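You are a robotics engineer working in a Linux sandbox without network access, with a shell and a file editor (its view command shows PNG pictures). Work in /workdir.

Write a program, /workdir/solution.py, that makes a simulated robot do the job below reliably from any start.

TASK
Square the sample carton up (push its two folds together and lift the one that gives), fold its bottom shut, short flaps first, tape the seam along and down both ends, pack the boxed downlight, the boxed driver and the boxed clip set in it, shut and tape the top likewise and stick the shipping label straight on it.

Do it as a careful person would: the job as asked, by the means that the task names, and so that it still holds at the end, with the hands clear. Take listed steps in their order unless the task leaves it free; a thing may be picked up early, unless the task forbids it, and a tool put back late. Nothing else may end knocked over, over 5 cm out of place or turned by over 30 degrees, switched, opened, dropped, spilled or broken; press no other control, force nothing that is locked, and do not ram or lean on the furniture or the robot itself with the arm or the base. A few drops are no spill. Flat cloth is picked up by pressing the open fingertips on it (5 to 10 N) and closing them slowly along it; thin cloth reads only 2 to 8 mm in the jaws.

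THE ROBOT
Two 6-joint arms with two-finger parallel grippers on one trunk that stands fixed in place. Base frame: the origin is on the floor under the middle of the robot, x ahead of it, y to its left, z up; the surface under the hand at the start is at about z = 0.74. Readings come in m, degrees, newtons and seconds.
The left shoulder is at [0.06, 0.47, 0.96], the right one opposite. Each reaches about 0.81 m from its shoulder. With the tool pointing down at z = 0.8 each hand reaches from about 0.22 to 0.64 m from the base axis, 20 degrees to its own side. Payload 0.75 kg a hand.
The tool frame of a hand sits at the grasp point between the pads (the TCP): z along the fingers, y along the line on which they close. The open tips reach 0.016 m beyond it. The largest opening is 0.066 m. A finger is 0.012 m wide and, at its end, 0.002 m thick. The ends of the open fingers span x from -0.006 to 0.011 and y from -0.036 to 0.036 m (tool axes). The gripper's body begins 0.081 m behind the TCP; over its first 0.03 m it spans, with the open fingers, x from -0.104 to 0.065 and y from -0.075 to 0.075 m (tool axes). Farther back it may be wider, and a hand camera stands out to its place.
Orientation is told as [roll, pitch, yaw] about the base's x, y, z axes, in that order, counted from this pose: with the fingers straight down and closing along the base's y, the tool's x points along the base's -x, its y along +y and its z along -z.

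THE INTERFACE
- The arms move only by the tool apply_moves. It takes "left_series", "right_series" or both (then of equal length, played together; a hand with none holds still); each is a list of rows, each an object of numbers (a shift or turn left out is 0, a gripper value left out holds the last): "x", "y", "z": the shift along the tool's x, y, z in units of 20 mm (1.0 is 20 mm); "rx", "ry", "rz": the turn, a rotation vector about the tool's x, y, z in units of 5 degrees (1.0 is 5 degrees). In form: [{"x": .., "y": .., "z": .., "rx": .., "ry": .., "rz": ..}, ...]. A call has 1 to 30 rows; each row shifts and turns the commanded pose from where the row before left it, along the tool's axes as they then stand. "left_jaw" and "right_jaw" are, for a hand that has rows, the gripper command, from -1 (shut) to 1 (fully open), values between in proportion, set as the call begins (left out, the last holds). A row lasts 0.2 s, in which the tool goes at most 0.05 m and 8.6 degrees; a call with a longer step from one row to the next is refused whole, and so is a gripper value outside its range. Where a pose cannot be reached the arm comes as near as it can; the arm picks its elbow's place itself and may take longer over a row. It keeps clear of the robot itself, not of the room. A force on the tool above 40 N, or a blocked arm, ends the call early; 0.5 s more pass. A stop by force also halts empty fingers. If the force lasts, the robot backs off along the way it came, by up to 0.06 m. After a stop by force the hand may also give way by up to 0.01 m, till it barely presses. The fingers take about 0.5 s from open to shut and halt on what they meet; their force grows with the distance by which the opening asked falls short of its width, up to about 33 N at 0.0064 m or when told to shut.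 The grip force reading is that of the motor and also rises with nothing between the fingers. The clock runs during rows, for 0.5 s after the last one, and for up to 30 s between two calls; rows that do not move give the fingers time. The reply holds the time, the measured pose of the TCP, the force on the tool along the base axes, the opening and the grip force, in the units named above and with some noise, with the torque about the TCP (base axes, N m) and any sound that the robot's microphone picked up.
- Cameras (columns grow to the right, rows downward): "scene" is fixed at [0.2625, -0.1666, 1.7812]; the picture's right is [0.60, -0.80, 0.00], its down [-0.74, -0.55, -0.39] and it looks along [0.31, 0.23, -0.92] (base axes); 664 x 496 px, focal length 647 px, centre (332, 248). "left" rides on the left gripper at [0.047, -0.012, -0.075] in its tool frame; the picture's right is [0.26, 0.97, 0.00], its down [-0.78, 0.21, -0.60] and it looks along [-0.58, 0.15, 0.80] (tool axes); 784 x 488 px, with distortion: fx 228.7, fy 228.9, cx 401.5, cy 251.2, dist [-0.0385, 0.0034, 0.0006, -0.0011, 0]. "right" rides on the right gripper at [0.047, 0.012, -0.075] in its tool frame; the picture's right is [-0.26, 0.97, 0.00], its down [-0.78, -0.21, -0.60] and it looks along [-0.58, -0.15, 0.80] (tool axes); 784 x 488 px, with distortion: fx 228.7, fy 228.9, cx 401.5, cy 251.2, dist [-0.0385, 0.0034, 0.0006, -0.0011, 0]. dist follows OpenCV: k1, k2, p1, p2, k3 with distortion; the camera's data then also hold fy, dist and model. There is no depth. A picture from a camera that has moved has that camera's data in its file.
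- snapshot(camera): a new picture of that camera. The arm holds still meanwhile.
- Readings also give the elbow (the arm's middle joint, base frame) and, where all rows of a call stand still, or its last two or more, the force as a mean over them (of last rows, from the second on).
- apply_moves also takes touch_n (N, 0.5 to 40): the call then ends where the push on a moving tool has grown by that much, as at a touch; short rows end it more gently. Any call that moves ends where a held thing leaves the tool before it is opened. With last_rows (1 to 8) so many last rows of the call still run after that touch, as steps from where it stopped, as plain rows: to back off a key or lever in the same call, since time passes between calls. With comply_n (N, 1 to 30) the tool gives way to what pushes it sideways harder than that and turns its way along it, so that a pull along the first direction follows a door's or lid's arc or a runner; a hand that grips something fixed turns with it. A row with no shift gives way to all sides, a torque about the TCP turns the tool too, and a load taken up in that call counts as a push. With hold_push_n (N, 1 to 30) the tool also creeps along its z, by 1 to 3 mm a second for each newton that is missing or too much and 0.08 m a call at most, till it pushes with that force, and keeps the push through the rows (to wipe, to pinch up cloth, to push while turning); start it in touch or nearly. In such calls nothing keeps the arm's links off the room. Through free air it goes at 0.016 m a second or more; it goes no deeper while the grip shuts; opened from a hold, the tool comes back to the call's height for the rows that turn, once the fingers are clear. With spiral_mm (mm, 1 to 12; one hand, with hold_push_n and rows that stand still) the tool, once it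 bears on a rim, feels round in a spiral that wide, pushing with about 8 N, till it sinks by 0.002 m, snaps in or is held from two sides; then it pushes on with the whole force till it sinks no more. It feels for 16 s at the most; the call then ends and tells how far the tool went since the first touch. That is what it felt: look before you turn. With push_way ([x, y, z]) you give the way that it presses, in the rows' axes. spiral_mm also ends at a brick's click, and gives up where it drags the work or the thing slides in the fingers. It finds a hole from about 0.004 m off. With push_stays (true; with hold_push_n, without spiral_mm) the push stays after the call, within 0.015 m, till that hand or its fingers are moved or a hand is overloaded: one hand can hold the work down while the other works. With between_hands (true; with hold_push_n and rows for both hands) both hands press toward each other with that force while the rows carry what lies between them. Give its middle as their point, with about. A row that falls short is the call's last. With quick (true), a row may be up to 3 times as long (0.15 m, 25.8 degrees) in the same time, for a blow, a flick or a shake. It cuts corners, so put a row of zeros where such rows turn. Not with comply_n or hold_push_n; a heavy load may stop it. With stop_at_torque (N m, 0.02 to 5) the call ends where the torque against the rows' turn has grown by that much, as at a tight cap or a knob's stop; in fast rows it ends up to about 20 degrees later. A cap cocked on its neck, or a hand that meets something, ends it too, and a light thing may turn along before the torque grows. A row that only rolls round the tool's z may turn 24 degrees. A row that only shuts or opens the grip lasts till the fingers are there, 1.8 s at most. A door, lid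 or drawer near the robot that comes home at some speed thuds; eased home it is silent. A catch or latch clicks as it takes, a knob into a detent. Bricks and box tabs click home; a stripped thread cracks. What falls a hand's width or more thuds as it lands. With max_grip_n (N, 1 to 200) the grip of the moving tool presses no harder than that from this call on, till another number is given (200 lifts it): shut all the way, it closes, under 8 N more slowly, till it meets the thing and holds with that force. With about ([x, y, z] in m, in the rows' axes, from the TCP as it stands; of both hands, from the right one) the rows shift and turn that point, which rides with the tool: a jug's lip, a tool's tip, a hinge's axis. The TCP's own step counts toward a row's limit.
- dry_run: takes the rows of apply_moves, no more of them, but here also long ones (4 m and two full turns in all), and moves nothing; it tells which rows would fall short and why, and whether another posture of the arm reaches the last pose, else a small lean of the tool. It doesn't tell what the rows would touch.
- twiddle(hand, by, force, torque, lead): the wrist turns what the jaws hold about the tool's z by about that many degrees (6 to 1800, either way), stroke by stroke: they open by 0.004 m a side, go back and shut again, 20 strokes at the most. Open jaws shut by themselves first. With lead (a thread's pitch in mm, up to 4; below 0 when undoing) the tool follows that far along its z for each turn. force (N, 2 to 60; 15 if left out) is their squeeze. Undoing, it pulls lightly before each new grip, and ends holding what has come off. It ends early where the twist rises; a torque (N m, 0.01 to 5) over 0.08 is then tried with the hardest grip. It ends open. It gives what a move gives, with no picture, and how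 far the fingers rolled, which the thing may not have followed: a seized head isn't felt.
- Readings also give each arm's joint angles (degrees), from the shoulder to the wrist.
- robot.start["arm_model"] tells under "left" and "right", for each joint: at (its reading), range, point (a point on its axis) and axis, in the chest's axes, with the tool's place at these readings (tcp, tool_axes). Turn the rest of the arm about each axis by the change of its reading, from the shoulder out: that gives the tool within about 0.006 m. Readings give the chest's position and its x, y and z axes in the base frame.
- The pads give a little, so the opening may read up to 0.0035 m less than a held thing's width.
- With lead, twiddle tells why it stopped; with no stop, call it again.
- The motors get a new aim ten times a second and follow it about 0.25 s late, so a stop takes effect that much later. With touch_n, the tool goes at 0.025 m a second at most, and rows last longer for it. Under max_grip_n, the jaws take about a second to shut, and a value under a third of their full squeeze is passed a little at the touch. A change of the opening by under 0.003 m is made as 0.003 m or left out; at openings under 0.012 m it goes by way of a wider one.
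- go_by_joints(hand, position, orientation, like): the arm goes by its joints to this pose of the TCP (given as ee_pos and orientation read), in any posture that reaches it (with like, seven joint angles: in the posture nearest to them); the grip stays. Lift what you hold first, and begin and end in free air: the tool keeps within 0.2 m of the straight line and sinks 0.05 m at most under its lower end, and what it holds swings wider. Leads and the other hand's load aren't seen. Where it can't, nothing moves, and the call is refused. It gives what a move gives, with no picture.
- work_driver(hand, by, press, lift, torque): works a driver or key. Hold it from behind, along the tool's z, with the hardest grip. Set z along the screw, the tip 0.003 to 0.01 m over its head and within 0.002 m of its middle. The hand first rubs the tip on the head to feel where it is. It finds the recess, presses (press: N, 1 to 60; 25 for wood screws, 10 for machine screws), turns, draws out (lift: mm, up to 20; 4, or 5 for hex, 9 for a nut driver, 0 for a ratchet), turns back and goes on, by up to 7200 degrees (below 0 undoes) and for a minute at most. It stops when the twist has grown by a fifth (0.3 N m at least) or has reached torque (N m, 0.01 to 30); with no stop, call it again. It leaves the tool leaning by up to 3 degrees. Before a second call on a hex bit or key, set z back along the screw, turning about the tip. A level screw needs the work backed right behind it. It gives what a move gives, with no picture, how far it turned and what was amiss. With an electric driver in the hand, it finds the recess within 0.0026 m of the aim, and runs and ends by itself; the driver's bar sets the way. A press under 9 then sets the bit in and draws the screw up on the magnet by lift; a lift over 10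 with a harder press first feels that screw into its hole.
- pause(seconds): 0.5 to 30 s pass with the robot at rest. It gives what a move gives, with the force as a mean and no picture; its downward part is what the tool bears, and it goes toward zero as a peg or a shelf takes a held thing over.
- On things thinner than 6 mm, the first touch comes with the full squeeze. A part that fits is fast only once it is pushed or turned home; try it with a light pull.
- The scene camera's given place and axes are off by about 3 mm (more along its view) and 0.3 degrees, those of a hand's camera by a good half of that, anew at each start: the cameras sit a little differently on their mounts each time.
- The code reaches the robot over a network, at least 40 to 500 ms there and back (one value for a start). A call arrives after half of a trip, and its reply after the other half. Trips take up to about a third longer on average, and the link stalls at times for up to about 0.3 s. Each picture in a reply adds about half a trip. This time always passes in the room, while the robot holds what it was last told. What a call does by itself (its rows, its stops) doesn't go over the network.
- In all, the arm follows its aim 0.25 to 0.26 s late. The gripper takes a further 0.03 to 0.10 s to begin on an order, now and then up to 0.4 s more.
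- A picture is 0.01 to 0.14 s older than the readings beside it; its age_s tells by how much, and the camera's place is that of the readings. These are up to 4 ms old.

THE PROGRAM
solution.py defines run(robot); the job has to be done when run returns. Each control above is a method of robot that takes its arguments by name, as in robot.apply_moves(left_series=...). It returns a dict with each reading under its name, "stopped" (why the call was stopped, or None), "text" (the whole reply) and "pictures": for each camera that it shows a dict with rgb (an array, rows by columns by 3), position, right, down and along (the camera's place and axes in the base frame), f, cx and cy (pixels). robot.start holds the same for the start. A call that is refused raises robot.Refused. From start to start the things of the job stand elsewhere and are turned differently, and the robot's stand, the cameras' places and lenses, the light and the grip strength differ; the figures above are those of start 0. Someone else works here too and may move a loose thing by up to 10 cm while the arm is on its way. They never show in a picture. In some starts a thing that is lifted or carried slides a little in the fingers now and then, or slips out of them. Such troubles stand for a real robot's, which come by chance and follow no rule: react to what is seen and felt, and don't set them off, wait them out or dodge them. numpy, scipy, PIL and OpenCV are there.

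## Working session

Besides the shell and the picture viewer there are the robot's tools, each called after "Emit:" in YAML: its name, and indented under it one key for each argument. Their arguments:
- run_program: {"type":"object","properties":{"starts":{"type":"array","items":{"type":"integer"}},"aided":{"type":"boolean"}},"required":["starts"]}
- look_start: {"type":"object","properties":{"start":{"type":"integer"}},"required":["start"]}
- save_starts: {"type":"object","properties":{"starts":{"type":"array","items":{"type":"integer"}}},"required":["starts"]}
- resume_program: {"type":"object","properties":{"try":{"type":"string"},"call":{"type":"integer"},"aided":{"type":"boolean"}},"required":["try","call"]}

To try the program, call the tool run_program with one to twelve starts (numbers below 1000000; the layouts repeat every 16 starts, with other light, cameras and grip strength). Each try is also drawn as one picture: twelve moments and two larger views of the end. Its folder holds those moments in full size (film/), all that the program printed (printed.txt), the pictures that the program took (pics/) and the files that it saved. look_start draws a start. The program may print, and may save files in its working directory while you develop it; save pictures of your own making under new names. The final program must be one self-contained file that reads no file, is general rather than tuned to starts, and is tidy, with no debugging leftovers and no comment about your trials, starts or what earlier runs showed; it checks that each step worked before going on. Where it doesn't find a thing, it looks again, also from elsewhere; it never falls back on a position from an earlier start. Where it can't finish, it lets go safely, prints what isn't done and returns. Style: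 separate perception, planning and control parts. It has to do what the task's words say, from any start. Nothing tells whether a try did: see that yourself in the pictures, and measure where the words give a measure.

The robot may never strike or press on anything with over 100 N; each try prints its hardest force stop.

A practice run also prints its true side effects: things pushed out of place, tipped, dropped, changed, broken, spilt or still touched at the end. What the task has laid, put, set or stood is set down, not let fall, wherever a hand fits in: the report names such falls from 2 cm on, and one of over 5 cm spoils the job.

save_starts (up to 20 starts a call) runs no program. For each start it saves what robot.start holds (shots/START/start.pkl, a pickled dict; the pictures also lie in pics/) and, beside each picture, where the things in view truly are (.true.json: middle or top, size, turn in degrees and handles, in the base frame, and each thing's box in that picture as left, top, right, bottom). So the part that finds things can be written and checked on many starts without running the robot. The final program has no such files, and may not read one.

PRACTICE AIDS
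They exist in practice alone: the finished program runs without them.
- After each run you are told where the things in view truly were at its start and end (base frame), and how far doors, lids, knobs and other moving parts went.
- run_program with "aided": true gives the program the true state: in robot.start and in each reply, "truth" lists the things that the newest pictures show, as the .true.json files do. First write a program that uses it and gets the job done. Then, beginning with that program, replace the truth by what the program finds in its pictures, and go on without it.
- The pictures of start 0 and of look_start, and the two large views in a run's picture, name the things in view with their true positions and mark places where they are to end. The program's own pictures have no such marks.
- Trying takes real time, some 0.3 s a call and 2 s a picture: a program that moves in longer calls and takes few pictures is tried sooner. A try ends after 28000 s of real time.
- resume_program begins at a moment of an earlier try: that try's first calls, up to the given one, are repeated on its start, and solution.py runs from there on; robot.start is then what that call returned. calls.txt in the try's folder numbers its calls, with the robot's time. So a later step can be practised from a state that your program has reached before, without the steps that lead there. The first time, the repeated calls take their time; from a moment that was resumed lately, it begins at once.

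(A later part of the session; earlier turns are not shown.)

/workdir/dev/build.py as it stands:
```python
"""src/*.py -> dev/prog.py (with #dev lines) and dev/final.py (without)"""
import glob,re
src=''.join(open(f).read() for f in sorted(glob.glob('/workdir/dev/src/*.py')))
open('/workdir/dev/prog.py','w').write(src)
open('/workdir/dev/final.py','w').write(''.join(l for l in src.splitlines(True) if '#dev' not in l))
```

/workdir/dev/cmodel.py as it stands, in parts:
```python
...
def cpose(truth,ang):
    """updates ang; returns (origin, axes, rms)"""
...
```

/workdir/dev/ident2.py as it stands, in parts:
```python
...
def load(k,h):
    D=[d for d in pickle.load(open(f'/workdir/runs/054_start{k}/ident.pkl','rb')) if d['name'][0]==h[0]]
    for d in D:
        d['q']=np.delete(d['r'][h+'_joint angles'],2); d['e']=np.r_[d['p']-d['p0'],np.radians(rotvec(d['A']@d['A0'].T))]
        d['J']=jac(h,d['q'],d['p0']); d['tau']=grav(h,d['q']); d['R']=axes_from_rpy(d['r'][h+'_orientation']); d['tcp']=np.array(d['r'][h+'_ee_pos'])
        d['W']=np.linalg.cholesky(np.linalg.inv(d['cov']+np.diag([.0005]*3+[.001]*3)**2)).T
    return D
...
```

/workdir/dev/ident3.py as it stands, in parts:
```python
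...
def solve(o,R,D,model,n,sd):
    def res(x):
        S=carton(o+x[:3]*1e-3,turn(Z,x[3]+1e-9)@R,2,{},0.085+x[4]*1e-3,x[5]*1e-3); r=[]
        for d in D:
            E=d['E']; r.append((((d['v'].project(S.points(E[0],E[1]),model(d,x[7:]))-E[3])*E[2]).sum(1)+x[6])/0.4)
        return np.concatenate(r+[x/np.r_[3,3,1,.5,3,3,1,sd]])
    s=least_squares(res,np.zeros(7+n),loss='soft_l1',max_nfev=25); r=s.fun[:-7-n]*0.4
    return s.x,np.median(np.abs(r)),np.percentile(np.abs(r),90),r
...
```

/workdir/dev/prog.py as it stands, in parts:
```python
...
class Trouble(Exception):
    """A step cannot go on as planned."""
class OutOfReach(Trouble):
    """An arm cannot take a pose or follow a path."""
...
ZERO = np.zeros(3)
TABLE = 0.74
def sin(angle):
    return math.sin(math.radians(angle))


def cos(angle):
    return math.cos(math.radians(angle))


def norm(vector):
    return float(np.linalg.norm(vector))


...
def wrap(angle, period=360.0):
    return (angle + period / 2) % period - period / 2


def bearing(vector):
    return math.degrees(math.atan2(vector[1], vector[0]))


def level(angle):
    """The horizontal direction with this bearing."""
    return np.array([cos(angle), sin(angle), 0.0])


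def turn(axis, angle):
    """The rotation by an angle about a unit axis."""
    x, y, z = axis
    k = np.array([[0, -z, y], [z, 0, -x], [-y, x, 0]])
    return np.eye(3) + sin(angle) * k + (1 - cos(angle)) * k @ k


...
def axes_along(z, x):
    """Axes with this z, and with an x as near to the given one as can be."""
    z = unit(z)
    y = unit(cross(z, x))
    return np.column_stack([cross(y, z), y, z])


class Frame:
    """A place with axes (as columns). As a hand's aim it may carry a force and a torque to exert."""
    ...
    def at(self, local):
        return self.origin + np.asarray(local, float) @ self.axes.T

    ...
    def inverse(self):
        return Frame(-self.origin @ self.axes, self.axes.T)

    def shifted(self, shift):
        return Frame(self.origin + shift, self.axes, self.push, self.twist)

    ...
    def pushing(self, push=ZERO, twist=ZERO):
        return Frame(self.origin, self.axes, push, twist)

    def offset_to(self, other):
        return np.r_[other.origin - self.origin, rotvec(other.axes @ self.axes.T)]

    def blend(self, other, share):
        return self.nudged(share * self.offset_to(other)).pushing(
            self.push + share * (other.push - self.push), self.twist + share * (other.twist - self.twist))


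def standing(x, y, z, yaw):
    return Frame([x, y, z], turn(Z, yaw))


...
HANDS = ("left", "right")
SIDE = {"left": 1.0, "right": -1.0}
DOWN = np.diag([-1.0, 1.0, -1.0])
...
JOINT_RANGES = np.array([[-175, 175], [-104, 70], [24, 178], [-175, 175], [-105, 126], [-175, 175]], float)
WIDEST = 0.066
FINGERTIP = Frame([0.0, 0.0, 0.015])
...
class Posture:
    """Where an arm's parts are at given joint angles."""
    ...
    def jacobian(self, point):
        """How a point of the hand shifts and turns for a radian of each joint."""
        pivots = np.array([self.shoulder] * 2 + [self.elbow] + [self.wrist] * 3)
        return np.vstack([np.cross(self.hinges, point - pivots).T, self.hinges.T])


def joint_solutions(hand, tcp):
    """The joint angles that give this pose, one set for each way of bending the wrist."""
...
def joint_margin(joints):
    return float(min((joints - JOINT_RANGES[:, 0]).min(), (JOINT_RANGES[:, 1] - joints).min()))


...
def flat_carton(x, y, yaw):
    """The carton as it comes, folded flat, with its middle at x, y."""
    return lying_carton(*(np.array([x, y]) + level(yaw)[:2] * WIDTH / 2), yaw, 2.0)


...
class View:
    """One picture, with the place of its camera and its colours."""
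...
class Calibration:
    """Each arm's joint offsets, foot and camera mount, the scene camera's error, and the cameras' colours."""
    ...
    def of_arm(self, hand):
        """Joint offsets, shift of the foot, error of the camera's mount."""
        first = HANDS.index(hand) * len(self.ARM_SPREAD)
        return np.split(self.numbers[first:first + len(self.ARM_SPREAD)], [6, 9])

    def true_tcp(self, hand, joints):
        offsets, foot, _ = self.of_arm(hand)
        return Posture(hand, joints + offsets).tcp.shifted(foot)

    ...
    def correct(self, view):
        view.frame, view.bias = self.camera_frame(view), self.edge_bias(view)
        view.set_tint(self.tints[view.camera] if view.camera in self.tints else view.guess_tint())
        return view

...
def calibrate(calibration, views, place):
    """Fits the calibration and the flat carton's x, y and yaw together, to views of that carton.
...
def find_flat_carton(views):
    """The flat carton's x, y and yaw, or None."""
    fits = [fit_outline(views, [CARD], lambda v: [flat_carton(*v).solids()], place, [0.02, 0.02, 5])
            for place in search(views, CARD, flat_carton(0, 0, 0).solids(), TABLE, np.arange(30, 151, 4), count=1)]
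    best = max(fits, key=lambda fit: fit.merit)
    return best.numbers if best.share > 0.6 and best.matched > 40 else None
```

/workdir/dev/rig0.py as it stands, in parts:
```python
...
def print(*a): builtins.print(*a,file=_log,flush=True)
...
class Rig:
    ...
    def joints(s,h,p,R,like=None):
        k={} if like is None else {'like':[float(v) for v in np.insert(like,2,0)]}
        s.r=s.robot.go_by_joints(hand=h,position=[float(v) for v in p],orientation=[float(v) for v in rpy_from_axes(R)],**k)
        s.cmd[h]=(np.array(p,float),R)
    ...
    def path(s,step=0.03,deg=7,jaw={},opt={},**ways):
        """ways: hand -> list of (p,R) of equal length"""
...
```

```bash
cd /workdir; df -h /workdir | tail -1; du -sh runs; ls runs/054_start11/pics | head -5; cat > /tmp/t.py <<'E'
import sys; sys.path.insert(0,'/workdir/dev')
from prog import *
import pickle,glob,time,cmodel
np.set_printoptions(suppress=True,linewidth=220,precision=1)
for k in (3,11,12):
    run='/workdir/runs/054_start%d'%k
    sc=View('scene',pickle.load(open(run+'/scene.pkl','rb'))[0]); place=find_flat_carton([Calibration().correct(sc)]); V=[]
    for h in HANDS:
        for i in range(30):
            try: pic,r,_=pickle.load(open(run+'/%s%02d.pkl'%(h[0],i),'rb'))
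            except FileNotFoundError: continue
            V.append(View(h,pic,np.delete(r[h+'_joint angles'],2)))
    full=Calibration(); pf,_=calibrate(full,[sc]+V,place)
    for name,sel in (('b0 x8',lambda h:[v for v in V if v.camera==h and v.joints[4]>0][:8]),('b0 x8b',lambda h:[v for v in V if v.camera==h and v.joints[4]>0][-8:]),('mixed8',lambda h:[v for v in V if v.camera==h][:8]),('mixed8b',lambda h:[v for v in V if v.camera==h][-8:])):
        c=Calibration(); p,_=calibrate(c,[sc]+sel('left')+sel('right'),place); s=''
        for h in HANDS:
            for b in (1,-1):
                e=np.array([(standing(*p[:2],0,p[2]).inverse()@c.true_tcp(h,v.joints)).origin-(standing(*pf[:2],0,pf[2]).inverse()@full.true_tcp(h,v.joints)).origin for v in V if v.camera==h and v.joints[4]*b>0])
                s+=' %s%+d %s'%(h[0],b,np.sqrt((e**2).mean(0))*1000)
        print(k,name,s)
E
python3 /tmp/t.py
```

```text
/dev/vda        252G  3.0G   79G   4% /
1.6G	runs
000_left.json
000_left.png
000_right.json
000_right.png
000_scene.json
3 b0 x8  l+1 [0.3 0.8 0.6] l-1 [0.4 0.6 0.5] r+1 [0.2 0.1 0.5] r-1 [0.2 0.2 0.8]
3 b0 x8b  l+1 [0.3 0.3 0.5] l-1 [0.3 0.3 0.6] r+1 [0.7 0.3 0.1] r-1 [1.  0.7 0.3]
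3 mixed8  l+1 [0.2 0.6 0.2] l-1 [0.2 0.8 0.3] r+1 [0.2 0.8 0.3] r-1 [0.2 0.8 0.4]
3 mixed8b  l+1 [0.2 0.2 0.2] l-1 [0.2 0.3 0.3] r+1 [0.6 0.5 0.3] r-1 [0.8 0.6 0.5]
11 b0 x8  l+1 [0.8 0.3 0.6] l-1 [0.8 0.4 0.4] r+1 [0.6 0.2 1.1] r-1 [0.7 0.2 1.2]
11 b0 x8b  l+1 [0.3 0.2 0.4] l-1 [0.2 0.1 0.4] r+1 [0.2 0.1 0.1] r-1 [0.4 0.6 0.2]
11 mixed8  l+1 [0.3 0.3 0.1] l-1 [0.3 0.5 0.1] r+1 [0.5 0.3 1. ] r-1 [0.5 0.4 1.1]
11 mixed8b  l+1 [0.1 0.1 0.1] l-1 [0.1 0.2 0.1] r+1 [0.2 0.4 0.3] r-1 [0.2 0.4 0.3]
12 b0 x8  l+1 [1.  0.5 1.3] l-1 [1.  0.4 1.3] r+1 [0.1 0.3 0.3] r-1 [0.4 0.8 0.3]
12 b0 x8b  l+1 [0.4 0.1 0.6] l-1 [0.5 0.5 0.7] r+1 [0.1 0.4 0.1] r-1 [0.1 0.7 0.2]
12 mixed8  l+1 [0.3 0.5 0.9] l-1 [0.3 0.5 0.9] r+1 [0.4 0.5 0.2] r-1 [0.4 0.5 0.2]
12 mixed8b  l+1 [0.2 0.2 0.7] l-1 [0.2 0.1 0.7] r+1 [0.1 0.1 0.3] r-1 [0.1 0.1 0.4]
```

```bash
cd /workdir/dev/src && cat > 40_planning.py <<'E'


# ======================================================================================
# Planning: paths and postures
# ======================================================================================

PARKED = np.array([-7.0, -21.0, 100.0, 0.0, 101.0, -7.0])
CAMERA_PLACE = np.array([0.047, 0.0, -0.075])


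def densify(paths, step, swing=6.0):
    """Paths of equally many frames, cut alike into short steps. Their first frames are left out."""
    dense = [[] for _ in paths]
    for legs in zip(*(zip(path, path[1:]) for path in paths)):
        count = 1
        for a, b in legs:
            offset = a.offset_to(b)
            count = max(count, math.ceil(max(norm(offset[:3]) / step, norm(offset[3:]) / swing,
                                             norm(b.push - a.push) / 3, norm(b.twist - a.twist) / 0.2) - 1e-6))
        for frames, (a, b) in zip(dense, legs):
            frames += [a.blend(b, k / count) for k in range(1, count + 1)]
    return dense


def trace(hand, joints, tcps, margin=1.0):
    """The joint angles with which an arm follows closely spaced poses without a leap."""
    course = []
    for tcp in tcps:
        steps = [wrap(solution - joints) for solution in joint_solutions(hand, tcp)]
        if not steps:
            raise OutOfReach(f"the {hand} arm is too short to reach {np.round(tcp.origin, 2)}")
        step = min(steps, key=norm)
        joints = joints + step
        if joint_margin(joints) < margin or np.abs(step).max() > 60:
            raise OutOfReach(f"the {hand} arm's joints cannot follow at {np.round(tcp.origin, 2)}: {joints.round()}")
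        course.append(joints)
    return course


def peering(eye, target, side):
    """The fingertip's frame with which the hand's camera, standing out to one side, sees the target."""
    axes = axes_along(np.asarray(target) - eye, level(side)) @ turn(Y, 12)
    return Frame(eye - axes @ CAMERA_PLACE, axes) @ FINGERTIP


def calibration_tour(hand, target):
    """Poses that look at the target from many sides and with many turns of the wrist."""
    s = SIDE[hand]
    y = max(s * target[1], -0.06)
    stops = [(0.30, 0.42, 1.08, 30), (0.44, 0.34, 1.05, 75), (0.44, 0.12, 1.10, 110), (0.28, 0.10, 1.09, 60),
             (0.22, 0.26, 1.06, 0), (0.38, 0.08, 1.08, -30), (0.48, 0.30, 1.09, -75), (0.30, 0.18, 1.12, -130),
             (0.36, 0.40, 1.06, -170)]
    return [peering(np.array([x, s * (y + aside), z]), target, 180 + s * roll) for x, aside, z, roll in stops]
E
cat > 50_control.py <<'E'


# ======================================================================================
# Control
# ======================================================================================

class Arm:
    """One arm: where it truly is, where it is meant to be, and the command that gets it there.

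    The joints are springs with friction. A command therefore lies beyond the aim by what they give
    under the arm's weight, the load and the force to exert, plus a trim learnt in free air.
    """
    STIFFNESS = np.array([43.0, 265.0, 227.0, 10.4, 37.1, 10.4])
    STICTION = np.array([0.16, 0.36, 0.2, 0.04, 0.0, 0.1])
    SAG = np.array([0.0, 0.6, 0.7, 0.0, 0.0, 0.0])

    def __init__(self, hand, calibration, reply):
        self.hand, self.calibration = hand, calibration
        self.tool, self.weight, self.weight_centre = FINGERTIP, 0.0, ZERO
        self.trim, self.heading = np.zeros(6), np.zeros(6)
        self.note(reply)
        self.give_up_aim()

    def note(self, reply):
        """Takes in the readings. The pose is read more finely than the joints, and so refines them."""
        axes = Rotation.from_euler("xyz", reply[self.hand + "_orientation"], degrees=True).as_matrix() @ DOWN
        self.reading = Frame(reply[self.hand + "_ee_pos"], axes)
        joints = np.delete(reply[self.hand + "_joint angles"], 2)
        posture = Posture(self.hand, joints)
        miss = posture.tcp.offset_to(self.reading)
        scale = np.array([1e4] * 3 + [math.degrees(20)] * 3)
        slope = posture.jacobian(posture.tcp.origin) * scale[:, None] * math.radians(1)
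        miss = np.r_[miss[:3], np.radians(miss[3:])] * scale
        self.joints = joints + np.linalg.solve(slope.T @ slope + np.eye(6) / 0.05 ** 2, slope.T @ miss)
        self.opening = reply[self.hand + "_opening"]
        self.force = np.array(reply[self.hand + "_wrist_force"])

    def give_up_aim(self):
        self.command, self.planned, self.push, self.twist = self.reading, self.joints, ZERO, ZERO

    @property
    def tcp(self):
        return self.calibration.true_tcp(self.hand, self.joints)

    @property
    def pose(self):
        return self.tcp @ self.tool

    @property
    def aim(self):
        return (self.calibration.true_tcp(self.hand, self.planned) @ self.tool).pushing(self.push, self.twist)

    def course(self, frames, start=None, margin=1.0):
        """The joint readings at which the tool stands in each of some closely spaced frames."""
        offsets, foot, _ = self.calibration.of_arm(self.hand)
        tcps = [(frame @ self.tool.inverse()).shifted(-foot) for frame in frames]
        start = self.planned if start is None else start
        return [joints - offsets for joints in trace(self.hand, start + offsets, tcps, margin)]

    def can_follow(self, frames, margin=4.0):
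        try:
            self.course(densify([[self.aim] + list(frames)], 0.03)[0], margin=margin)
        except OutOfReach:
            return False
        return True

    def springs(self, joints, push, twist):
        """By how much the joints give under the load and while the tool exerts a force and a torque."""
        posture = Posture(self.hand, joints + self.calibration.of_arm(self.hand)[0])
        torque = posture.jacobian((posture.tcp @ self.tool).origin).T @ np.r_[push, twist]
        torque += self.weight * posture.jacobian(posture.tcp.at(self.weight_centre))[2]
        return np.degrees(torque / self.STIFFNESS) - self.SAG

    def lead(self, joints, push=ZERO, twist=ZERO):
        """Makes these joints the aim, and gives the joints to command for it."""
        step = joints - self.planned
        self.heading = np.where(np.abs(step) > 0.02, np.sign(step), self.heading)
        self.planned, self.push, self.twist = joints, push, twist
        led = joints + self.springs(joints, push, twist) + self.STICTION * self.heading + self.trim
        self.led = np.clip(led, *JOINT_RANGES.T)  #dev
        return np.clip(led, *JOINT_RANGES.T)

    def correct(self):
        """Trims away what the arm now misses its aim by. For free air only."""
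        miss = self.planned - self.joints
        self.trim = np.clip(self.trim + 0.9 * miss, -2.0, 2.0)
        self.heading = np.where(np.abs(miss) > 0.03, np.sign(miss), self.heading)

    def row(self, command):
        change = Frame().offset_to(self.command.inverse() @ command)
        self.command = command
        return dict(zip(("x", "y", "z", "rx", "ry", "rz"), map(float, change / ([0.02] * 3 + [5.0] * 3))))


class Rig:
    """Both arms and the cameras. All moves are given as true frames of the hands' tools."""
    ROW_TIME, MOST_ROWS = 0.2, 30

    def __init__(self, robot):
        self.robot, self.calibration = robot, Calibration()
        self.arms = {hand: Arm(hand, self.calibration, robot.start) for hand in HANDS}
        self.left, self.right = self.arms.values()
        self.heard = []

    def call(self, name, **arguments):
        try:
            reply = getattr(self.robot, name)(**arguments)
        except self.robot.Refused as refusal:
            raise OutOfReach(str(refusal)) from refusal
        for arm in self.arms.values():
            arm.note(reply)
        if reply.get("heard"):
            self.heard.append(str(reply["heard"]))
        return reply

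    def look(self, camera):
        picture = self.robot.snapshot(camera=camera)["pictures"][camera]
        view = View(camera, picture, self.arms[camera].joints if camera in HANDS else None)
        DEV.saw(self, view)  #dev
        return self.calibration.correct(view)

    def wait(self, seconds):
        while seconds > 0:
            self.call("pause", seconds=min(seconds, 30))
            seconds -= 30

    def move(self, speed=0.15, settle=False, jaws=None, **paths):
        """Takes each named hand's tool through its frames, the hands in step. Jaws are given as openings."""
        arms = [self.arms[hand] for hand in paths]
        dense = densify([[arm.aim] + list(paths[arm.hand]) for arm in arms], speed * self.ROW_TIME)
        courses = [arm.course(frames) for arm, frames in zip(arms, dense)]
        commands = [[arm.command] + [Posture(arm.hand, arm.lead(joints, frame.push, frame.twist)).tcp
                                     for joints, frame in zip(course, frames)]
                    for arm, course, frames in zip(arms, courses, dense)]
        commands = densify(commands, 0.048, 8.2)
        for first in range(0, len(commands[0]), self.MOST_ROWS):
            series = {arm.hand + "_series": [arm.row(command) for command in rest[first:first + self.MOST_ROWS]]
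                      for arm, rest in zip(arms, commands)}
            series.update({hand + "_jaw": 2 * opening / WIDEST - 1 for hand, opening in (jaws or {}).items()})
            self.check(self.call("apply_moves", **series), arms)
        DEV.moved(self, arms, settle)  #dev
        if settle:
            self.settle(*paths)

    def check(self, reply, arms):
        if reply["stopped"]:
            for arm in arms:
                arm.give_up_aim()
            raise Trouble(f"a move was stopped: {reply['stopped']}")

    def settle(self, *hands):
        """Brings hands that stand in free air onto their aims."""
        for _ in range(3):
            misses = {hand: self.arms[hand].pose.offset_to(self.arms[hand].aim) for hand in hands}
            off = [self.arms[hand] for hand, miss in misses.items() if norm(miss[:3]) > 0.001 or norm(miss[3:]) > 1]
            if not off:
                break
            for arm in off:
                arm.correct()
            self.move(**{arm.hand: [arm.aim] * 2 for arm in off})

    def swing(self, hand, joints):
        """Takes an arm to these joint readings by its joints, which may bend the wrist the other way."""
        arm = self.arms[hand]
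        arm.trim = np.zeros(6)
        led = arm.lead(np.array(joints, float))
        command = Posture(hand, led).tcp
        orientation = Rotation.from_matrix(command.axes @ DOWN).as_euler("xyz", degrees=True)
        try:
            reply = self.call("go_by_joints", hand=hand, position=command.origin.tolist(),
                              orientation=orientation.tolist(), like=np.insert(led, 2, 0.0).tolist())
        except OutOfReach:
            arm.planned = arm.joints
            raise
        arm.command = command
        self.check(reply, [arm])

    def grip(self, hand, opening, most=None):
        """Sets the jaws and waits for them; gives the opening that they come to."""
        arguments = {hand + "_series": [{}] * (4 if most is None else 7), hand + "_jaw": 2 * opening / WIDEST - 1}
        if most is not None:
            arguments["max_grip_n"] = most
        self.call("apply_moves", **arguments)
        return self.arms[hand].opening
E
cat > 60_job.py <<'E'


# ======================================================================================
# The job
# ======================================================================================

class Job:
    """The steps of the job, and what is known of the things."""

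    def __init__(self, robot):
        self.rig = Rig(robot)
        self.left, self.right = self.rig.left, self.rig.right

    def steps(self):
        return [self.learn_arms]

    def park(self, *hands):
        """Takes the hands up and out to their own sides."""
        for hand in hands:
            arm = self.rig.arms[hand]
            home = self.rig.calibration.true_tcp(hand, PARKED) @ arm.tool
            raised = arm.aim.pushing().shifted(Z * max(0.0, 1.06 - arm.aim.origin[2]))
            for path in ([raised, home], [home]):
                if arm.planned[4] > 0 and arm.can_follow(path):
                    self.rig.move(**{hand: path}, speed=0.24)
                    break
            if norm(arm.planned - PARKED) > 5:
                self.rig.swing(hand, PARKED)

    def learn_arms(self):
        """Finds out where the hands truly are from many views of the flat carton."""
        rig = self.rig
        self.park(*HANDS)
        views = [rig.look("scene")]
        place = find_flat_carton(views)
        for hand in HANDS:
            for pose in calibration_tour(hand, np.r_[place[:2], TABLE]):
                if rig.arms[hand].can_follow([pose]):
                    rig.move(**{hand: [pose]}, speed=0.24, jaws={hand: WIDEST})
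                    views.append(rig.look(hand))
            self.park(hand)
        place, shares = calibrate(rig.calibration, views, place)
        DEV.log("cal", place * [1000, 1000, 1], np.round(shares, 1), *[rig.calibration.of_arm(h)[0] for h in HANDS])  #dev
        self.carton = flat_carton(*place)
        DEV.carton(self, "flat")  #dev


def run(robot):
    job = Job(robot)
    for step in job.steps():
        step()
E
cd /workdir; cat > dev/harness.py <<'E'
"""Development harness: logs, truth, and job state at step boundaries (for resume_program)."""
import sys,os,pickle,glob,time,traceback,builtins
sys.path.insert(0,'/workdir/dev')
import numpy as np, prog, cmodel
from prog import *
np.set_printoptions(suppress=True,linewidth=220,precision=1)
class Robot:
    def __init__(s,robot,dev): s._r,s._d=robot,dev; s.start=robot.start; s.Refused=robot.Refused
    def __getattr__(s,n):
        f=getattr(s._r,n); d=s._d
        def call(**k):
            d.calls+=1
            try: r=f(**k)
            except s.Refused as e: d.log('REFUSED',n,str(e)[:300]); raise
            d.last=r
            if 'time_s' in r: d.time=r['time_s']
            if r.get('truth') and r.get('pictures'): d.merge(r['truth'])
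            if r.get('heard'): d.log('HEARD',r['heard'])
            if r.get('stopped'): d.log('STOPPED',r['stopped'][:300])
            odd=[l for l in r['text'].split('\n') if not any(w in l.split(':')[0] for w in ('time_s','ee_pos','orientation','force','torque','opening','joint','elbow','chest','heard','stopped'))]
            if odd and n!='snapshot': d.log('TEXT',n,' | '.join(odd)[:400])
            return r
        return call
class Dev:
    def __init__(s): s.calls=0; s.time=0; s.ang={}; s.known={}; s.cp=None; s.views=[]; s.moves=[]; s.gauge=np.zeros(3)
    def log(s,*a):
        with open('log.txt','a') as f: builtins.print('%d/%.0f'%(s.calls,s.time),*a,file=f)
    def merge(s,truth):
        s.known.update({t['name']:t for t in truth}); s.cp=cmodel.cpose(truth,s.ang) or s.cp
    def saw(s,rig,view):
        s.views.append(dict(call=s.calls,camera=view.camera,joints=view.joints,truth=s.last.get('truth'),ang=dict(s.ang),cp=s.cp,arms={h:(a.joints,a.opening) for h,a in rig.arms.items()}))
        view.call=s.calls
    def moved(s,rig,arms,settle):
        for a in arms: s.moves.append((a.hand,a.led,a.joints,a.heading,a.planned,norm(a.push)+norm(a.twist)+a.weight,s.calls))
    def true_carton(s):
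        """middle, axes (length, width, toward top)"""
        o,R,_=s.cp; th=s.ang.get('th',2); return o+R@np.array([0,-0.085*cos(th),0.00175+0.085*sin(th)]),np.column_stack([R[:,1],R[:,2],R[:,0]])
    def carton(s,job,tag):
        c=getattr(job,'carton',None); t=''
        if c is not None: t='est %s yaw %.1f th %.0f up %s'%((c.frame.origin*1000).round().astype(int),c.frame.yaw%180,c.corner,c.upper.round().astype(int))
        if s.cp:
            m,A=s.true_carton(); t+=' | true %s yaw %.1f top %s %s'%((m*1000).round().astype(int),bearing(A[:,0])%180,(A[:,2]*100).round().astype(int),' '.join('%s=%.0f'%kv for kv in sorted(s.ang.items()) if abs(kv[1])>1.5))
        s.log('C',tag,t)
    def peek(s,job,tag,*keys,cam='scene',hands=True):
        """an extra picture, only to log the truth"""
        job.rig.look(cam); s.carton(job,tag) if not keys else s.things(tag,*keys)
        if hands: s.hands(job)
    def hands(s,job,tag=''):
        s.log('   ',tag,*['%s %s miss %s F %s op %.0f q %s |'%(h[0],(a.pose.origin*1000).round().astype(int),(a.aim.offset_to(a.pose)*[1e3,1e3,1e3,1,1,1]).round().astype(int),a.force.round().astype(int),a.opening*1000,a.joints.round().astype(int)) for h,a in job.rig.arms.items() if norm(a.planned-PARKED)>5])
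    def things(s,tag,*keys):
        s.log('T',tag,*['%s %s yaw %s tilt %s'%(n,(np.array(t.get('centre',t.get('top')))*1000).round().astype(int),t.get('yaw'),t.get('tilt')) for n,t in s.known.items() if any(k in n for k in keys)])
    def key(s,r): return np.r_[r['time_s'],r['left_ee_pos'],r['right_ee_pos']]
    def mark(s,job,index,name):
        job.rig.call('pause',seconds=0.5); robot=job.rig.robot; job.rig.robot=None
        pickle.dump((job,index,{k:v for k,v in s.__dict__.items() if k not in('last','views','moves')}),open('/workdir/dev/state/%s.pkl'%'_'.join('%.4f'%v for v in s.key(s.last)),'wb'))
        job.rig.robot=robot; s.log('=== MARK before',name)
    def resume(s,start):
        best=None
        for f in sorted(glob.glob('/workdir/dev/state/*.pkl'),key=os.path.getmtime):
            d=np.abs(np.array([float(v) for v in os.path.basename(f)[:-4].split('_')])-s.key(start)); e=d[0]/1.0+d[1:].max()/0.002
            if d[0]<5 and (best is None or e<=best[0]+0.02): best=(e,f)
        job,index,d=pickle.load(open(best[1],'rb')); s.__dict__.update(d); s.log('RESUMED %.2f'%best[0]); return job,index
def run(robot,until=None,extra=None,skip=False):
    dev=prog.DEV=Dev(); t0=time.time(); wrapped=Robot(robot,dev)
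    if robot.start.get('truth'): dev.merge(robot.start['truth'])
    if robot.start['time_s']>0: job,index=dev.resume(robot.start); job.rig.robot=wrapped
    else: job,index=Job(wrapped),0
    first=index
    try:
        while not skip and index<len(job.steps()):
            step=job.steps()[index]
            if step.__name__==until: break
            step(); index+=1
            dev.mark(job,index,job.steps()[index].__name__ if index<len(job.steps()) else 'end')
        if extra: extra(job,dev,lambda name:dev.mark(job,index,name))
    except Exception: dev.log('EXC',''.join(traceback.format_exc().splitlines(True)[-9:]))
    job.rig.robot=None
    pickle.dump(dict(job=job,views=dev.views,moves=dev.moves),open('dev.pkl','wb'))
    dev.log('END real %.0f s'%(time.time()-t0))
E
rm -f dev/state/*; python3 dev/build.py; python3 - <<'E'
import sys; sys.path.insert(0,'/workdir/dev')
from prog import *
np.set_printoptions(suppress=True,linewidth=220,precision=0)
print(Posture('left',PARKED).tcp.origin*1000)
for c in ((.375,-.104),(.43,-.19),(.40,0.05),(.47,-.05)):
  for h in HANDS:
    q=PARKED; cur=Posture(h,q).tcp; s=''
    for p in calibration_tour(h,np.r_[c,TABLE])+[Posture(h,PARKED).tcp@FINGERTIP]:
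        tcp=p@FINGERTIP.inverse()
        try: C=trace(h,q,densify([[cur,tcp]],0.03)[0],4); q=C[-1]; cur=tcp; s+=' %s z%.2f'%(q[[0,3,4,5]].astype(int),tcp.origin[2])
        except OutOfReach as e: s+=' X'
    print(c,h[0],s)
E
```

```text
[ 301.  500. 1119.]
(0.375, -0.104) l  [ 0 58 80 -4] z1.03 [ 8 65 79 52] z0.97 [ 39  32  66 146] z1.02 [ 54  16  47 101] z1.01 [43 41 37 19] z1.01 X [ 22  37  99 -39] z1.05 [ 63  -8  58 -64] z1.06 X [ -7   0 101  -7] z1.12
(0.375, -0.104) r  [-29  44 100 -17] z1.02 [-13  51  95  46] z0.97 [ 21  30  74 127] z1.02 [37 19 53 85] z1.01 [ 7 41 63 -5] z1.01 [37 12 93  7] z1.00 [  5  31 105 -59] z1.04 [ 47  -3  60 -80] z1.05 X [ -7   0 101  -7] z1.12
(0.43, -0.19) l  [-1 63 78 -9] z1.03 [ 8 71 76 38] z0.98 [ 39  41  50 136] z1.02 [54 23 33 90] z1.02 [42 54 32  8] z1.02 X [ 21  41  88 -44] z1.06 [ 64 -13  45 -61] z1.06 X [ -7   0 101  -7] z1.12
(0.43, -0.19) r  [-41  41 105 -24] z1.03 [-24  48  99  34] z0.97 [  9  30  70 112] z1.01 [22 21 52 69] z1.02 [-20  42  75 -26] z1.01 [29  7 81 -1] z1.01 [ -5  28 102 -72] z1.04 [ 33  -2  56 -94] z1.05 X [ -7   0 101  -6] z1.12
(0.4, 0.05) l  [-21  49  92 -13] z1.02 [-6 55 87 45] z0.97 [ 28  28  68 133] z1.01 [45 12 48 96] z1.01 [23 39 50  7] z1.01 [42 10 94 13] z1.00 [ 12  31  99 -54] z1.04 [ 56 -10  58 -69] z1.05 X [ -7   0 101  -7] z1.12
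(0.4, 0.05) r  [-2 56 78 -3] z1.02 [ 7 62 77 51] z0.97 [ 39  25  68 146] z1.01 [ 55   5  50 110] z1.01 [44 30 36 29] z1.01 X [ 23  32  98 -42] z1.04 [ 64 -14  62 -60] z1.05 X [ -7   0 101  -7] z1.12
(0.47, -0.05) l  [-2 58 72 -4] z1.03 [ 7 64 70 41] z0.97 [ 40  19  57 144] z1.01 [ 58  -6  45 118] z1.02 [47 19 30 40] z1.02 X [ 23  28  86 -47] z1.05 [ 66 -25  59 -52] z1.05 X [ -7   0 101  -6] z1.12
(0.47, -0.05) r  [-22  52  87 -14] z1.03 [-6 58 81 35] z0.97 [ 30  24  56 130] z1.01 [ 48   1  41 104] z1.02 [24 35 43 11] z1.02 [44  2 84 14] z1.01 [ 12  29  88 -59] z1.05 [ 58 -22  54 -59] z1.05 X [ -7   0 101  -7] z1.12
```

```bash
cd /workdir; sed -i 's/(0.38, 0.08, 1.08, -30)/(0.34, 0.13, 1.08, -30)/; s/(0.36, 0.40, 1.06, -170)/(0.40, 0.44, 1.08, -110)/' dev/src/40_planning.py; python3 dev/build.py; cat > solution.py <<'E'
import sys; sys.path.insert(0,'/workdir/dev')
import harness
def run(robot): harness.run(robot)
E
cat dev/out.sh
```

```text
#!/bin/bash
d=$(ls -d /workdir/runs/${1:-}* | tail -1); echo $d
python3 - $d ${2:-170} <<'P'
import sys,re
d=sys.argv[1]; calls=[l.split() for l in open(d+'/calls.txt')]
for l in open(d+'/log.txt'):
    l=l.rstrip().replace('np.float64','')
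    if l.startswith('MARK'):
        t=l.split()[-1]; l+=' call '+','.join(c[0] for c in calls if c[1]==t and c[3]=='apply_moves')
    l=re.sub(r'\[ +','[',re.sub(r' +',' ',l)); print(l[:int(sys.argv[2])])
P
```

Emit:
run_program:
  starts: [11,0,4,14]
  aided: true

```text
start 11: the program ran to its end; ended at 68 s after 42 calls; force stops 0; side effects: none; picture: runs/055_start11/film.png
truly, at the start (base frame, m): sample carton middle [0.378, 0.009, 0.742], turned -102.0 degrees; boxed downlight middle [0.495, 0.324, 0.761], turned -60.0 degrees; sample carton inside top [0.334, 0.018, 0.828], turned -102.0 degrees; boxed driver middle [0.305, 0.422, 0.756], turned 6.0 degrees; boxed clip set middle [0.321, 0.292, 0.755], turned -37.0 degrees; shipping label middle [0.66, -0.255, 0.815], turned -91.0 degrees; sample carton back wall middle [0.343, -0.158, 0.752], turned to 178.0 degrees (shut 90.0, open 0.0); sample carton back bottom flap middle [0.251, -0.138, 0.752], turned to 0.0 degrees (shut 90.0, open 0.0); sample carton left wall middle [0.385, 0.043, 0.749], turned to 2.0 degrees (shut 90.0, open 0.0); sample carton back top flap middle [0.434, -0.177, 0.752], turned to 0.0 degrees (shut 90.0, open 0.0); sample carton front bottom flap middle [0.286, 0.028, 0.742], turned to 0.0 degrees (shut 90.0, open 0.0); sample carton left bottom flap middle [0.297, 0.062, 0.749], turned to 0.0 degrees (shut 90.0, open 0.0); sample carton front top flap middle [0.469, -0.011, 0.742], turned to 0.0 degrees (shut 90.0, open 0.0); sample carton left top flap middle [0.473, 0.024, 0.749], turned to 0.0 degrees (shut 90.0, open 0.0); leaflet middle [0.727, 0.136, 0.873], turned -86.0 degrees; red tape gun middle [0.428, -0.428, 0.769], turned -16.0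 degrees
truly, at the end (base frame, m): sample carton middle [0.378, 0.009, 0.742], turned -102.0 degrees; boxed downlight middle [0.495, 0.324, 0.761], turned -60.0 degrees; sample carton inside top [0.334, 0.018, 0.828], turned -102.0 degrees; boxed driver middle [0.305, 0.422, 0.756], turned 6.0 degrees; boxed clip set middle [0.321, 0.292, 0.755], turned -37.0 degrees; shipping label middle [0.66, -0.255, 0.815], turned -91.0 degrees; red tape gun middle [0.428, -0.428, 0.769], turned -16.0 degrees
truly, parts that move: sample carton back wall turns from 90 (shut) to 0 (open) degrees: 178 at the start, 178 to 178 on the way, 178 at the end; sample carton back bottom flap turns from 90 (shut) to 0 (open) degrees: 0 at the start, 0 to 0 on the way, 0 at the end; sample carton left wall turns from 90 (shut) to 0 (open) degrees: 2 at the start, 2 to 2 on the way, 2 at the end; sample carton back top flap turns from 90 (shut) to 0 (open) degrees: 0 at the start, 0 to 0 on the way, 0 at the end; sample carton front bottom flap turns from 90 (shut) to 0 (open) degrees: 0 at the start, 0 to 0 on the way, 0 at the end; sample carton left bottom flap turns from 90 (shut) to 0 (open) degrees: 0 at the start, 0 to 0 on the way, 0 at the end; sample carton front top flap turns from 90 (shut) to 0 (open) degrees: 0 at the start, 0 to 0 on the way, 0 at the end; sample carton left top flap turns from 90 (shut) to 0 (open) degrees: 0 at the start, 0 to 0 on the way, 0 at the end

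start 0: the program ran to its end; ended at 72 s after 42 calls; force stops 0; side effects: none; picture: runs/055_start0/film.png
truly, at the start (base frame, m): boxed downlight middle [0.659, 0.42, 0.761], turned 134.0 degrees; sample carton inside top [0.43, 0.081, 0.828], turned -90.0 degrees; boxed driver middle [0.39, 0.306, 0.756], turned -177.0 degrees; boxed clip set middle [0.688, 0.228, 0.755], turned -43.0 degrees; shipping label middle [0.71, -0.204, 0.815], turned -90.0 degrees; sample carton back bottom flap middle [0.381, -0.089, 0.752], turned to 0.0 degrees (shut 90.0, open 0.0); sample carton back wall middle [0.475, -0.089, 0.752], turned to 178.0 degrees (shut 90.0, open 0.0); sample carton front bottom flap middle [0.381, 0.081, 0.742], turned to 0.0 degrees (shut 90.0, open 0.0); sample carton left bottom flap middle [0.385, 0.116, 0.749], turned to 0.0 degrees (shut 90.0, open 0.0); sample carton left wall middle [0.475, 0.116, 0.749], turned to 2.0 degrees (shut 90.0, open 0.0); sample carton back top flap middle [0.569, -0.089, 0.752], turned to 0.0 degrees (shut 90.0, open 0.0); sample carton front top flap middle [0.569, 0.081, 0.742], turned to 0.0 degrees (shut 90.0, open 0.0); sample carton left top flap middle [0.565, 0.116, 0.749], turned to 0.0 degrees (shut 90.0, open 0.0); red tape gun middle [0.499, -0.357, 0.769], turned 5.0 degrees
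truly, at the end (base frame, m): sample carton middle [0.475, 0.081, 0.742], turned -90.0 degrees; boxed downlight middle [0.659, 0.42, 0.761], turned 134.0 degrees; sample carton inside top [0.43, 0.081, 0.828], turned -90.0 degrees; boxed driver middle [0.39, 0.306, 0.756], turned -177.0 degrees; boxed clip set middle [0.688, 0.228, 0.755], turned -43.0 degrees; shipping label middle [0.71, -0.204, 0.815], turned -90.0 degrees; red tape gun middle [0.499, -0.357, 0.769], turned 5.0 degrees
truly, parts that move: sample carton back bottom flap turns from 90 (shut) to 0 (open) degrees: 0 at the start, 0 to 0 on the way, 0 at the end; sample carton back wall turns from 90 (shut) to 0 (open) degrees: 178 at the start, 178 to 178 on the way, 178 at the end; sample carton front bottom flap turns from 90 (shut) to 0 (open) degrees: 0 at the start, 0 to 0 on the way, 0 at the end; sample carton left bottom flap turns from 90 (shut) to 0 (open) degrees: 0 at the start, 0 to 0 on the way, 0 at the end; sample carton left wall turns from 90 (shut) to 0 (open) degrees: 2 at the start, 2 to 2 on the way, 2 at the end; sample carton back top flap turns from 90 (shut) to 0 (open) degrees: 0 at the start, 0 to 0 on the way, 0 at the end; sample carton front top flap turns from 90 (shut) to 0 (open) degrees: 0 at the start, 0 to 0 on the way, 0 at the end; sample carton left top flap turns from 90 (shut) to 0 (open) degrees: 0 at the start, 0 to 0 on the way, 0 at the end

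start 4: the program ran to its end; ended at 79 s after 42 calls; force stops 0; side effects: none; picture: runs/055_start4/film.png
truly, at the start (base frame, m): boxed downlight middle [0.493, 0.248, 0.761], turned -69.0 degrees; sample carton inside top [0.35, -0.021, 0.828], turned -96.0 degrees; boxed driver middle [0.589, 0.053, 0.756], turned 93.0 degrees; boxed clip set middle [0.275, 0.23, 0.755], turned 177.0 degrees; shipping label middle [0.584, -0.246, 0.815], turned -89.0 degrees; sample carton back bottom flap middle [0.282, -0.185, 0.752], turned to 0.0 degrees (shut 90.0, open 0.0); sample carton back wall middle [0.376, -0.195, 0.752], turned to 178.0 degrees (shut 90.0, open 0.0); sample carton front bottom flap middle [0.301, -0.016, 0.742], turned to 0.0 degrees (shut 90.0, open 0.0); sample carton left bottom flap middle [0.308, 0.019, 0.749], turned to 0.0 degrees (shut 90.0, open 0.0); sample carton left wall middle [0.398, 0.009, 0.749], turned to 2.0 degrees (shut 90.0, open 0.0); sample carton back top flap middle [0.469, -0.205, 0.752], turned to 0.0 degrees (shut 90.0, open 0.0); sample carton front top flap middle [0.487, -0.036, 0.742], turned to 0.0 degrees (shut 90.0, open 0.0); sample carton left top flap middle [0.487, -0.001, 0.749], turned to 0.0 degrees (shut 90.0, open 0.0); label feeder middle [0.61, -0.246, 0.777], turned -89.0 degrees; red tape gun middle [0.456, -0.438, 0.769], turned 6.0 degrees
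truly, at the end (base frame, m): sample carton middle [0.394, -0.026, 0.742], turned -96.0 degrees; boxed downlight middle [0.493, 0.248, 0.761], turned -69.0 degrees; sample carton inside top [0.35, -0.021, 0.828], turned -96.0 degrees; boxed driver middle [0.589, 0.053, 0.756], turned 93.0 degrees; boxed clip set middle [0.275, 0.23, 0.755], turned 177.0 degrees; shipping label middle [0.584, -0.246, 0.815], turned -89.0 degrees; red tape gun middle [0.456, -0.438, 0.769], turned 6.0 degrees
truly, parts that move: sample carton back bottom flap turns from 90 (shut) to 0 (open) degrees: 0 at the start, 0 to 0 on the way, 0 at the end; sample carton back wall turns from 90 (shut) to 0 (open) degrees: 178 at the start, 178 to 178 on the way, 178 at the end; sample carton front bottom flap turns from 90 (shut) to 0 (open) degrees: 0 at the start, 0 to 0 on the way, 0 at the end; sample carton left bottom flap turns from 90 (shut) to 0 (open) degrees: 0 at the start, 0 to 0 on the way, 0 at the end; sample carton left wall turns from 90 (shut) to 0 (open) degrees: 2 at the start, 2 to 2 on the way, 2 at the end; sample carton back top flap turns from 90 (shut) to 0 (open) degrees: 0 at the start, 0 to 0 on the way, 0 at the end; sample carton front top flap turns from 90 (shut) to 0 (open) degrees: 0 at the start, 0 to 0 on the way, 0 at the end; sample carton left top flap turns from 90 (shut) to 0 (open) degrees: 0 at the start, 0 to 0 on the way, 0 at the end

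start 14: the program ran to its end; ended at 78 s after 42 calls; force stops 0; side effects: none; picture: runs/055_start14/film.png
truly, at the start (base frame, m): sample carton middle [0.413, -0.025, 0.742], turned -68.0 degrees; boxed downlight middle [0.536, 0.162, 0.761], turned -4.0 degrees; sample carton inside top [0.372, -0.041, 0.828], turned -68.0 degrees; boxed driver middle [0.61, 0.044, 0.756], turned -107.0 degrees; boxed clip set middle [0.585, 0.306, 0.755], turned -115.0 degrees; shipping label middle [0.68, -0.275, 0.815], turned -115.0 degrees; sample carton front bottom flap middle [0.326, -0.06, 0.742], turned to 0.0 degrees (shut 90.0, open 0.0); sample carton left bottom flap middle [0.316, -0.026, 0.749], turned to 0.0 degrees (shut 90.0, open 0.0); sample carton back bottom flap middle [0.39, -0.217, 0.752], turned to 0.0 degrees (shut 90.0, open 0.0); sample carton left wall middle [0.4, 0.008, 0.749], turned to 2.0 degrees (shut 90.0, open 0.0); sample carton back wall middle [0.477, -0.182, 0.752], turned to 178.0 degrees (shut 90.0, open 0.0); sample carton left top flap middle [0.483, 0.042, 0.749], turned to 0.0 degrees (shut 90.0, open 0.0); sample carton front top flap middle [0.5, 0.011, 0.742], turned to 0.0 degrees (shut 90.0, open 0.0); sample carton back top flap middle [0.564, -0.147, 0.752], turned to 0.0 degrees (shut 90.0, open 0.0); lens carrier middle [0.395, 0.882, 0.746], turned -86.0 degrees; red tape gun middle [0.371, -0.417, 0.769], turned 6.0 degrees
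truly, at the end (base frame, m): sample carton middle [0.413, -0.025, 0.742], turned -68.0 degrees; boxed downlight middle [0.536, 0.162, 0.761], turned -4.0 degrees; sample carton inside top [0.372, -0.041, 0.828], turned -68.0 degrees; boxed driver middle [0.61, 0.044, 0.756], turned -107.0 degrees; boxed clip set middle [0.585, 0.306, 0.755], turned -115.0 degrees; shipping label middle [0.68, -0.275, 0.815], turned -115.0 degrees; red tape gun middle [0.371, -0.417, 0.769], turned 6.0 degrees
truly, parts that move: sample carton front bottom flap turns from 90 (shut) to 0 (open) degrees: 0 at the start, 0 to 0 on the way, 0 at the end; sample carton left bottom flap turns from 90 (shut) to 0 (open) degrees: 0 at the start, 0 to 0 on the way, 0 at the end; sample carton back bottom flap turns from 90 (shut) to 0 (open) degrees: 0 at the start, 0 to 0 on the way, 0 at the end; sample carton left wall turns from 90 (shut) to 0 (open) degrees: 2 at the start, 2 to 2 on the way, 2 at the end; sample carton back wall turns from 90 (shut) to 0 (open) degrees: 178 at the start, 178 to 178 on the way, 178 at the end; sample carton left top flap turns from 90 (shut) to 0 (open) degrees: 0 at the start, 0 to 0 on the way, 0 at the end; sample carton front top flap turns from 90 (shut) to 0 (open) degrees: 0 at the start, 0 to 0 on the way, 0 at the end; sample carton back top flap turns from 90 (shut) to 0 (open) degrees: 0 at the start, 0 to 0 on the way, 0 at the end
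```

```bash
cd /workdir; for d in runs/055*; do echo $d; cut -c1-260 $d/log.txt; tail -1 $d/calls.txt; done
```

```text
runs/055_start0
41/67 cal [477.8  -1.6  90. ] [1. 1. 1. 1. 1. 1. 1. 1. 1. 1. 1. 1. 1. 1. 1. 1. 1. 1. 1.] [ 0.2 -0.1  0.1 -1.3 -0.1 -0.6] [ 0.2 -0.2  0.   0.4 -1.5 -0.8]
41/67 C flat est [478  -2 746] yaw 90.0 th 2 up [0 0 0 0] | true [475  -4 747] yaw 90.0 top [100   0   0] th=2
42/72 === MARK before end
42/72 END real 47 s
42 71.8 s pause
runs/055_start11
41/64 cal [367.8 -71.7  78.2] [1.  0.9 1.  0.8 1.  1.  1.  1.  0.8 0.8 1.  1.  0.9 1.  1.  1.  1.  1.  1. ] [-0.6  0.1 -0.1  0.1 -0.3  4.2] [ 0.  -0.1  0.3 -0.5 -2.3 -1.6]
41/64 C flat est [368 -72 746] yaw 78.2 th 2 up [0 0 0 0] | true [360 -74 747] yaw 78.0 top [ 98 -21   0] th=2
42/68 === MARK before end
42/68 END real 45 s
42 68.4 s pause
runs/055_start14
41/73 cal [445.7 -98.  112.4] [1.  0.9 0.9 1.  1.  1.  1.  1.  1.  0.9 0.9 1.  1.  1.  1.  1.  1.  1.  0.9] [ 0.3  0.6 -0.  -2.9  1.   2.2] [ 0.3 -0.1 -0.2  0.5 -0.1  3.7]
41/73 C flat est [446 -98 746] yaw 112.4 th 2 up [0 0 0 0] | true [ 445 -103  747] yaw 112.1 top [93 38  0] th=2
42/78 === MARK before end
42/78 END real 48 s
42 77.7 s pause
runs/055_start4
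41/75 cal [ 391.7 -108.8   83.4] [1. 1. 1. 1. 1. 1. 1. 1. 1. 1. 1. 1. 1. 1. 1. 1. 1. 1. 1.] [ 0.7  0.5 -0.3 -1.6 -2.7  1.3] [-1.7 -0.6 -0.2  4.7 -0.3 -0.4]
41/75 C flat est [ 392 -109  746] yaw 83.4 th 2 up [0 0 0 0] | true [ 385 -110  747] yaw 83.8 top [ 99 -11   0] th=2
42/79 === MARK before end
42/79 END real 49 s
42 79.3 s pause
```

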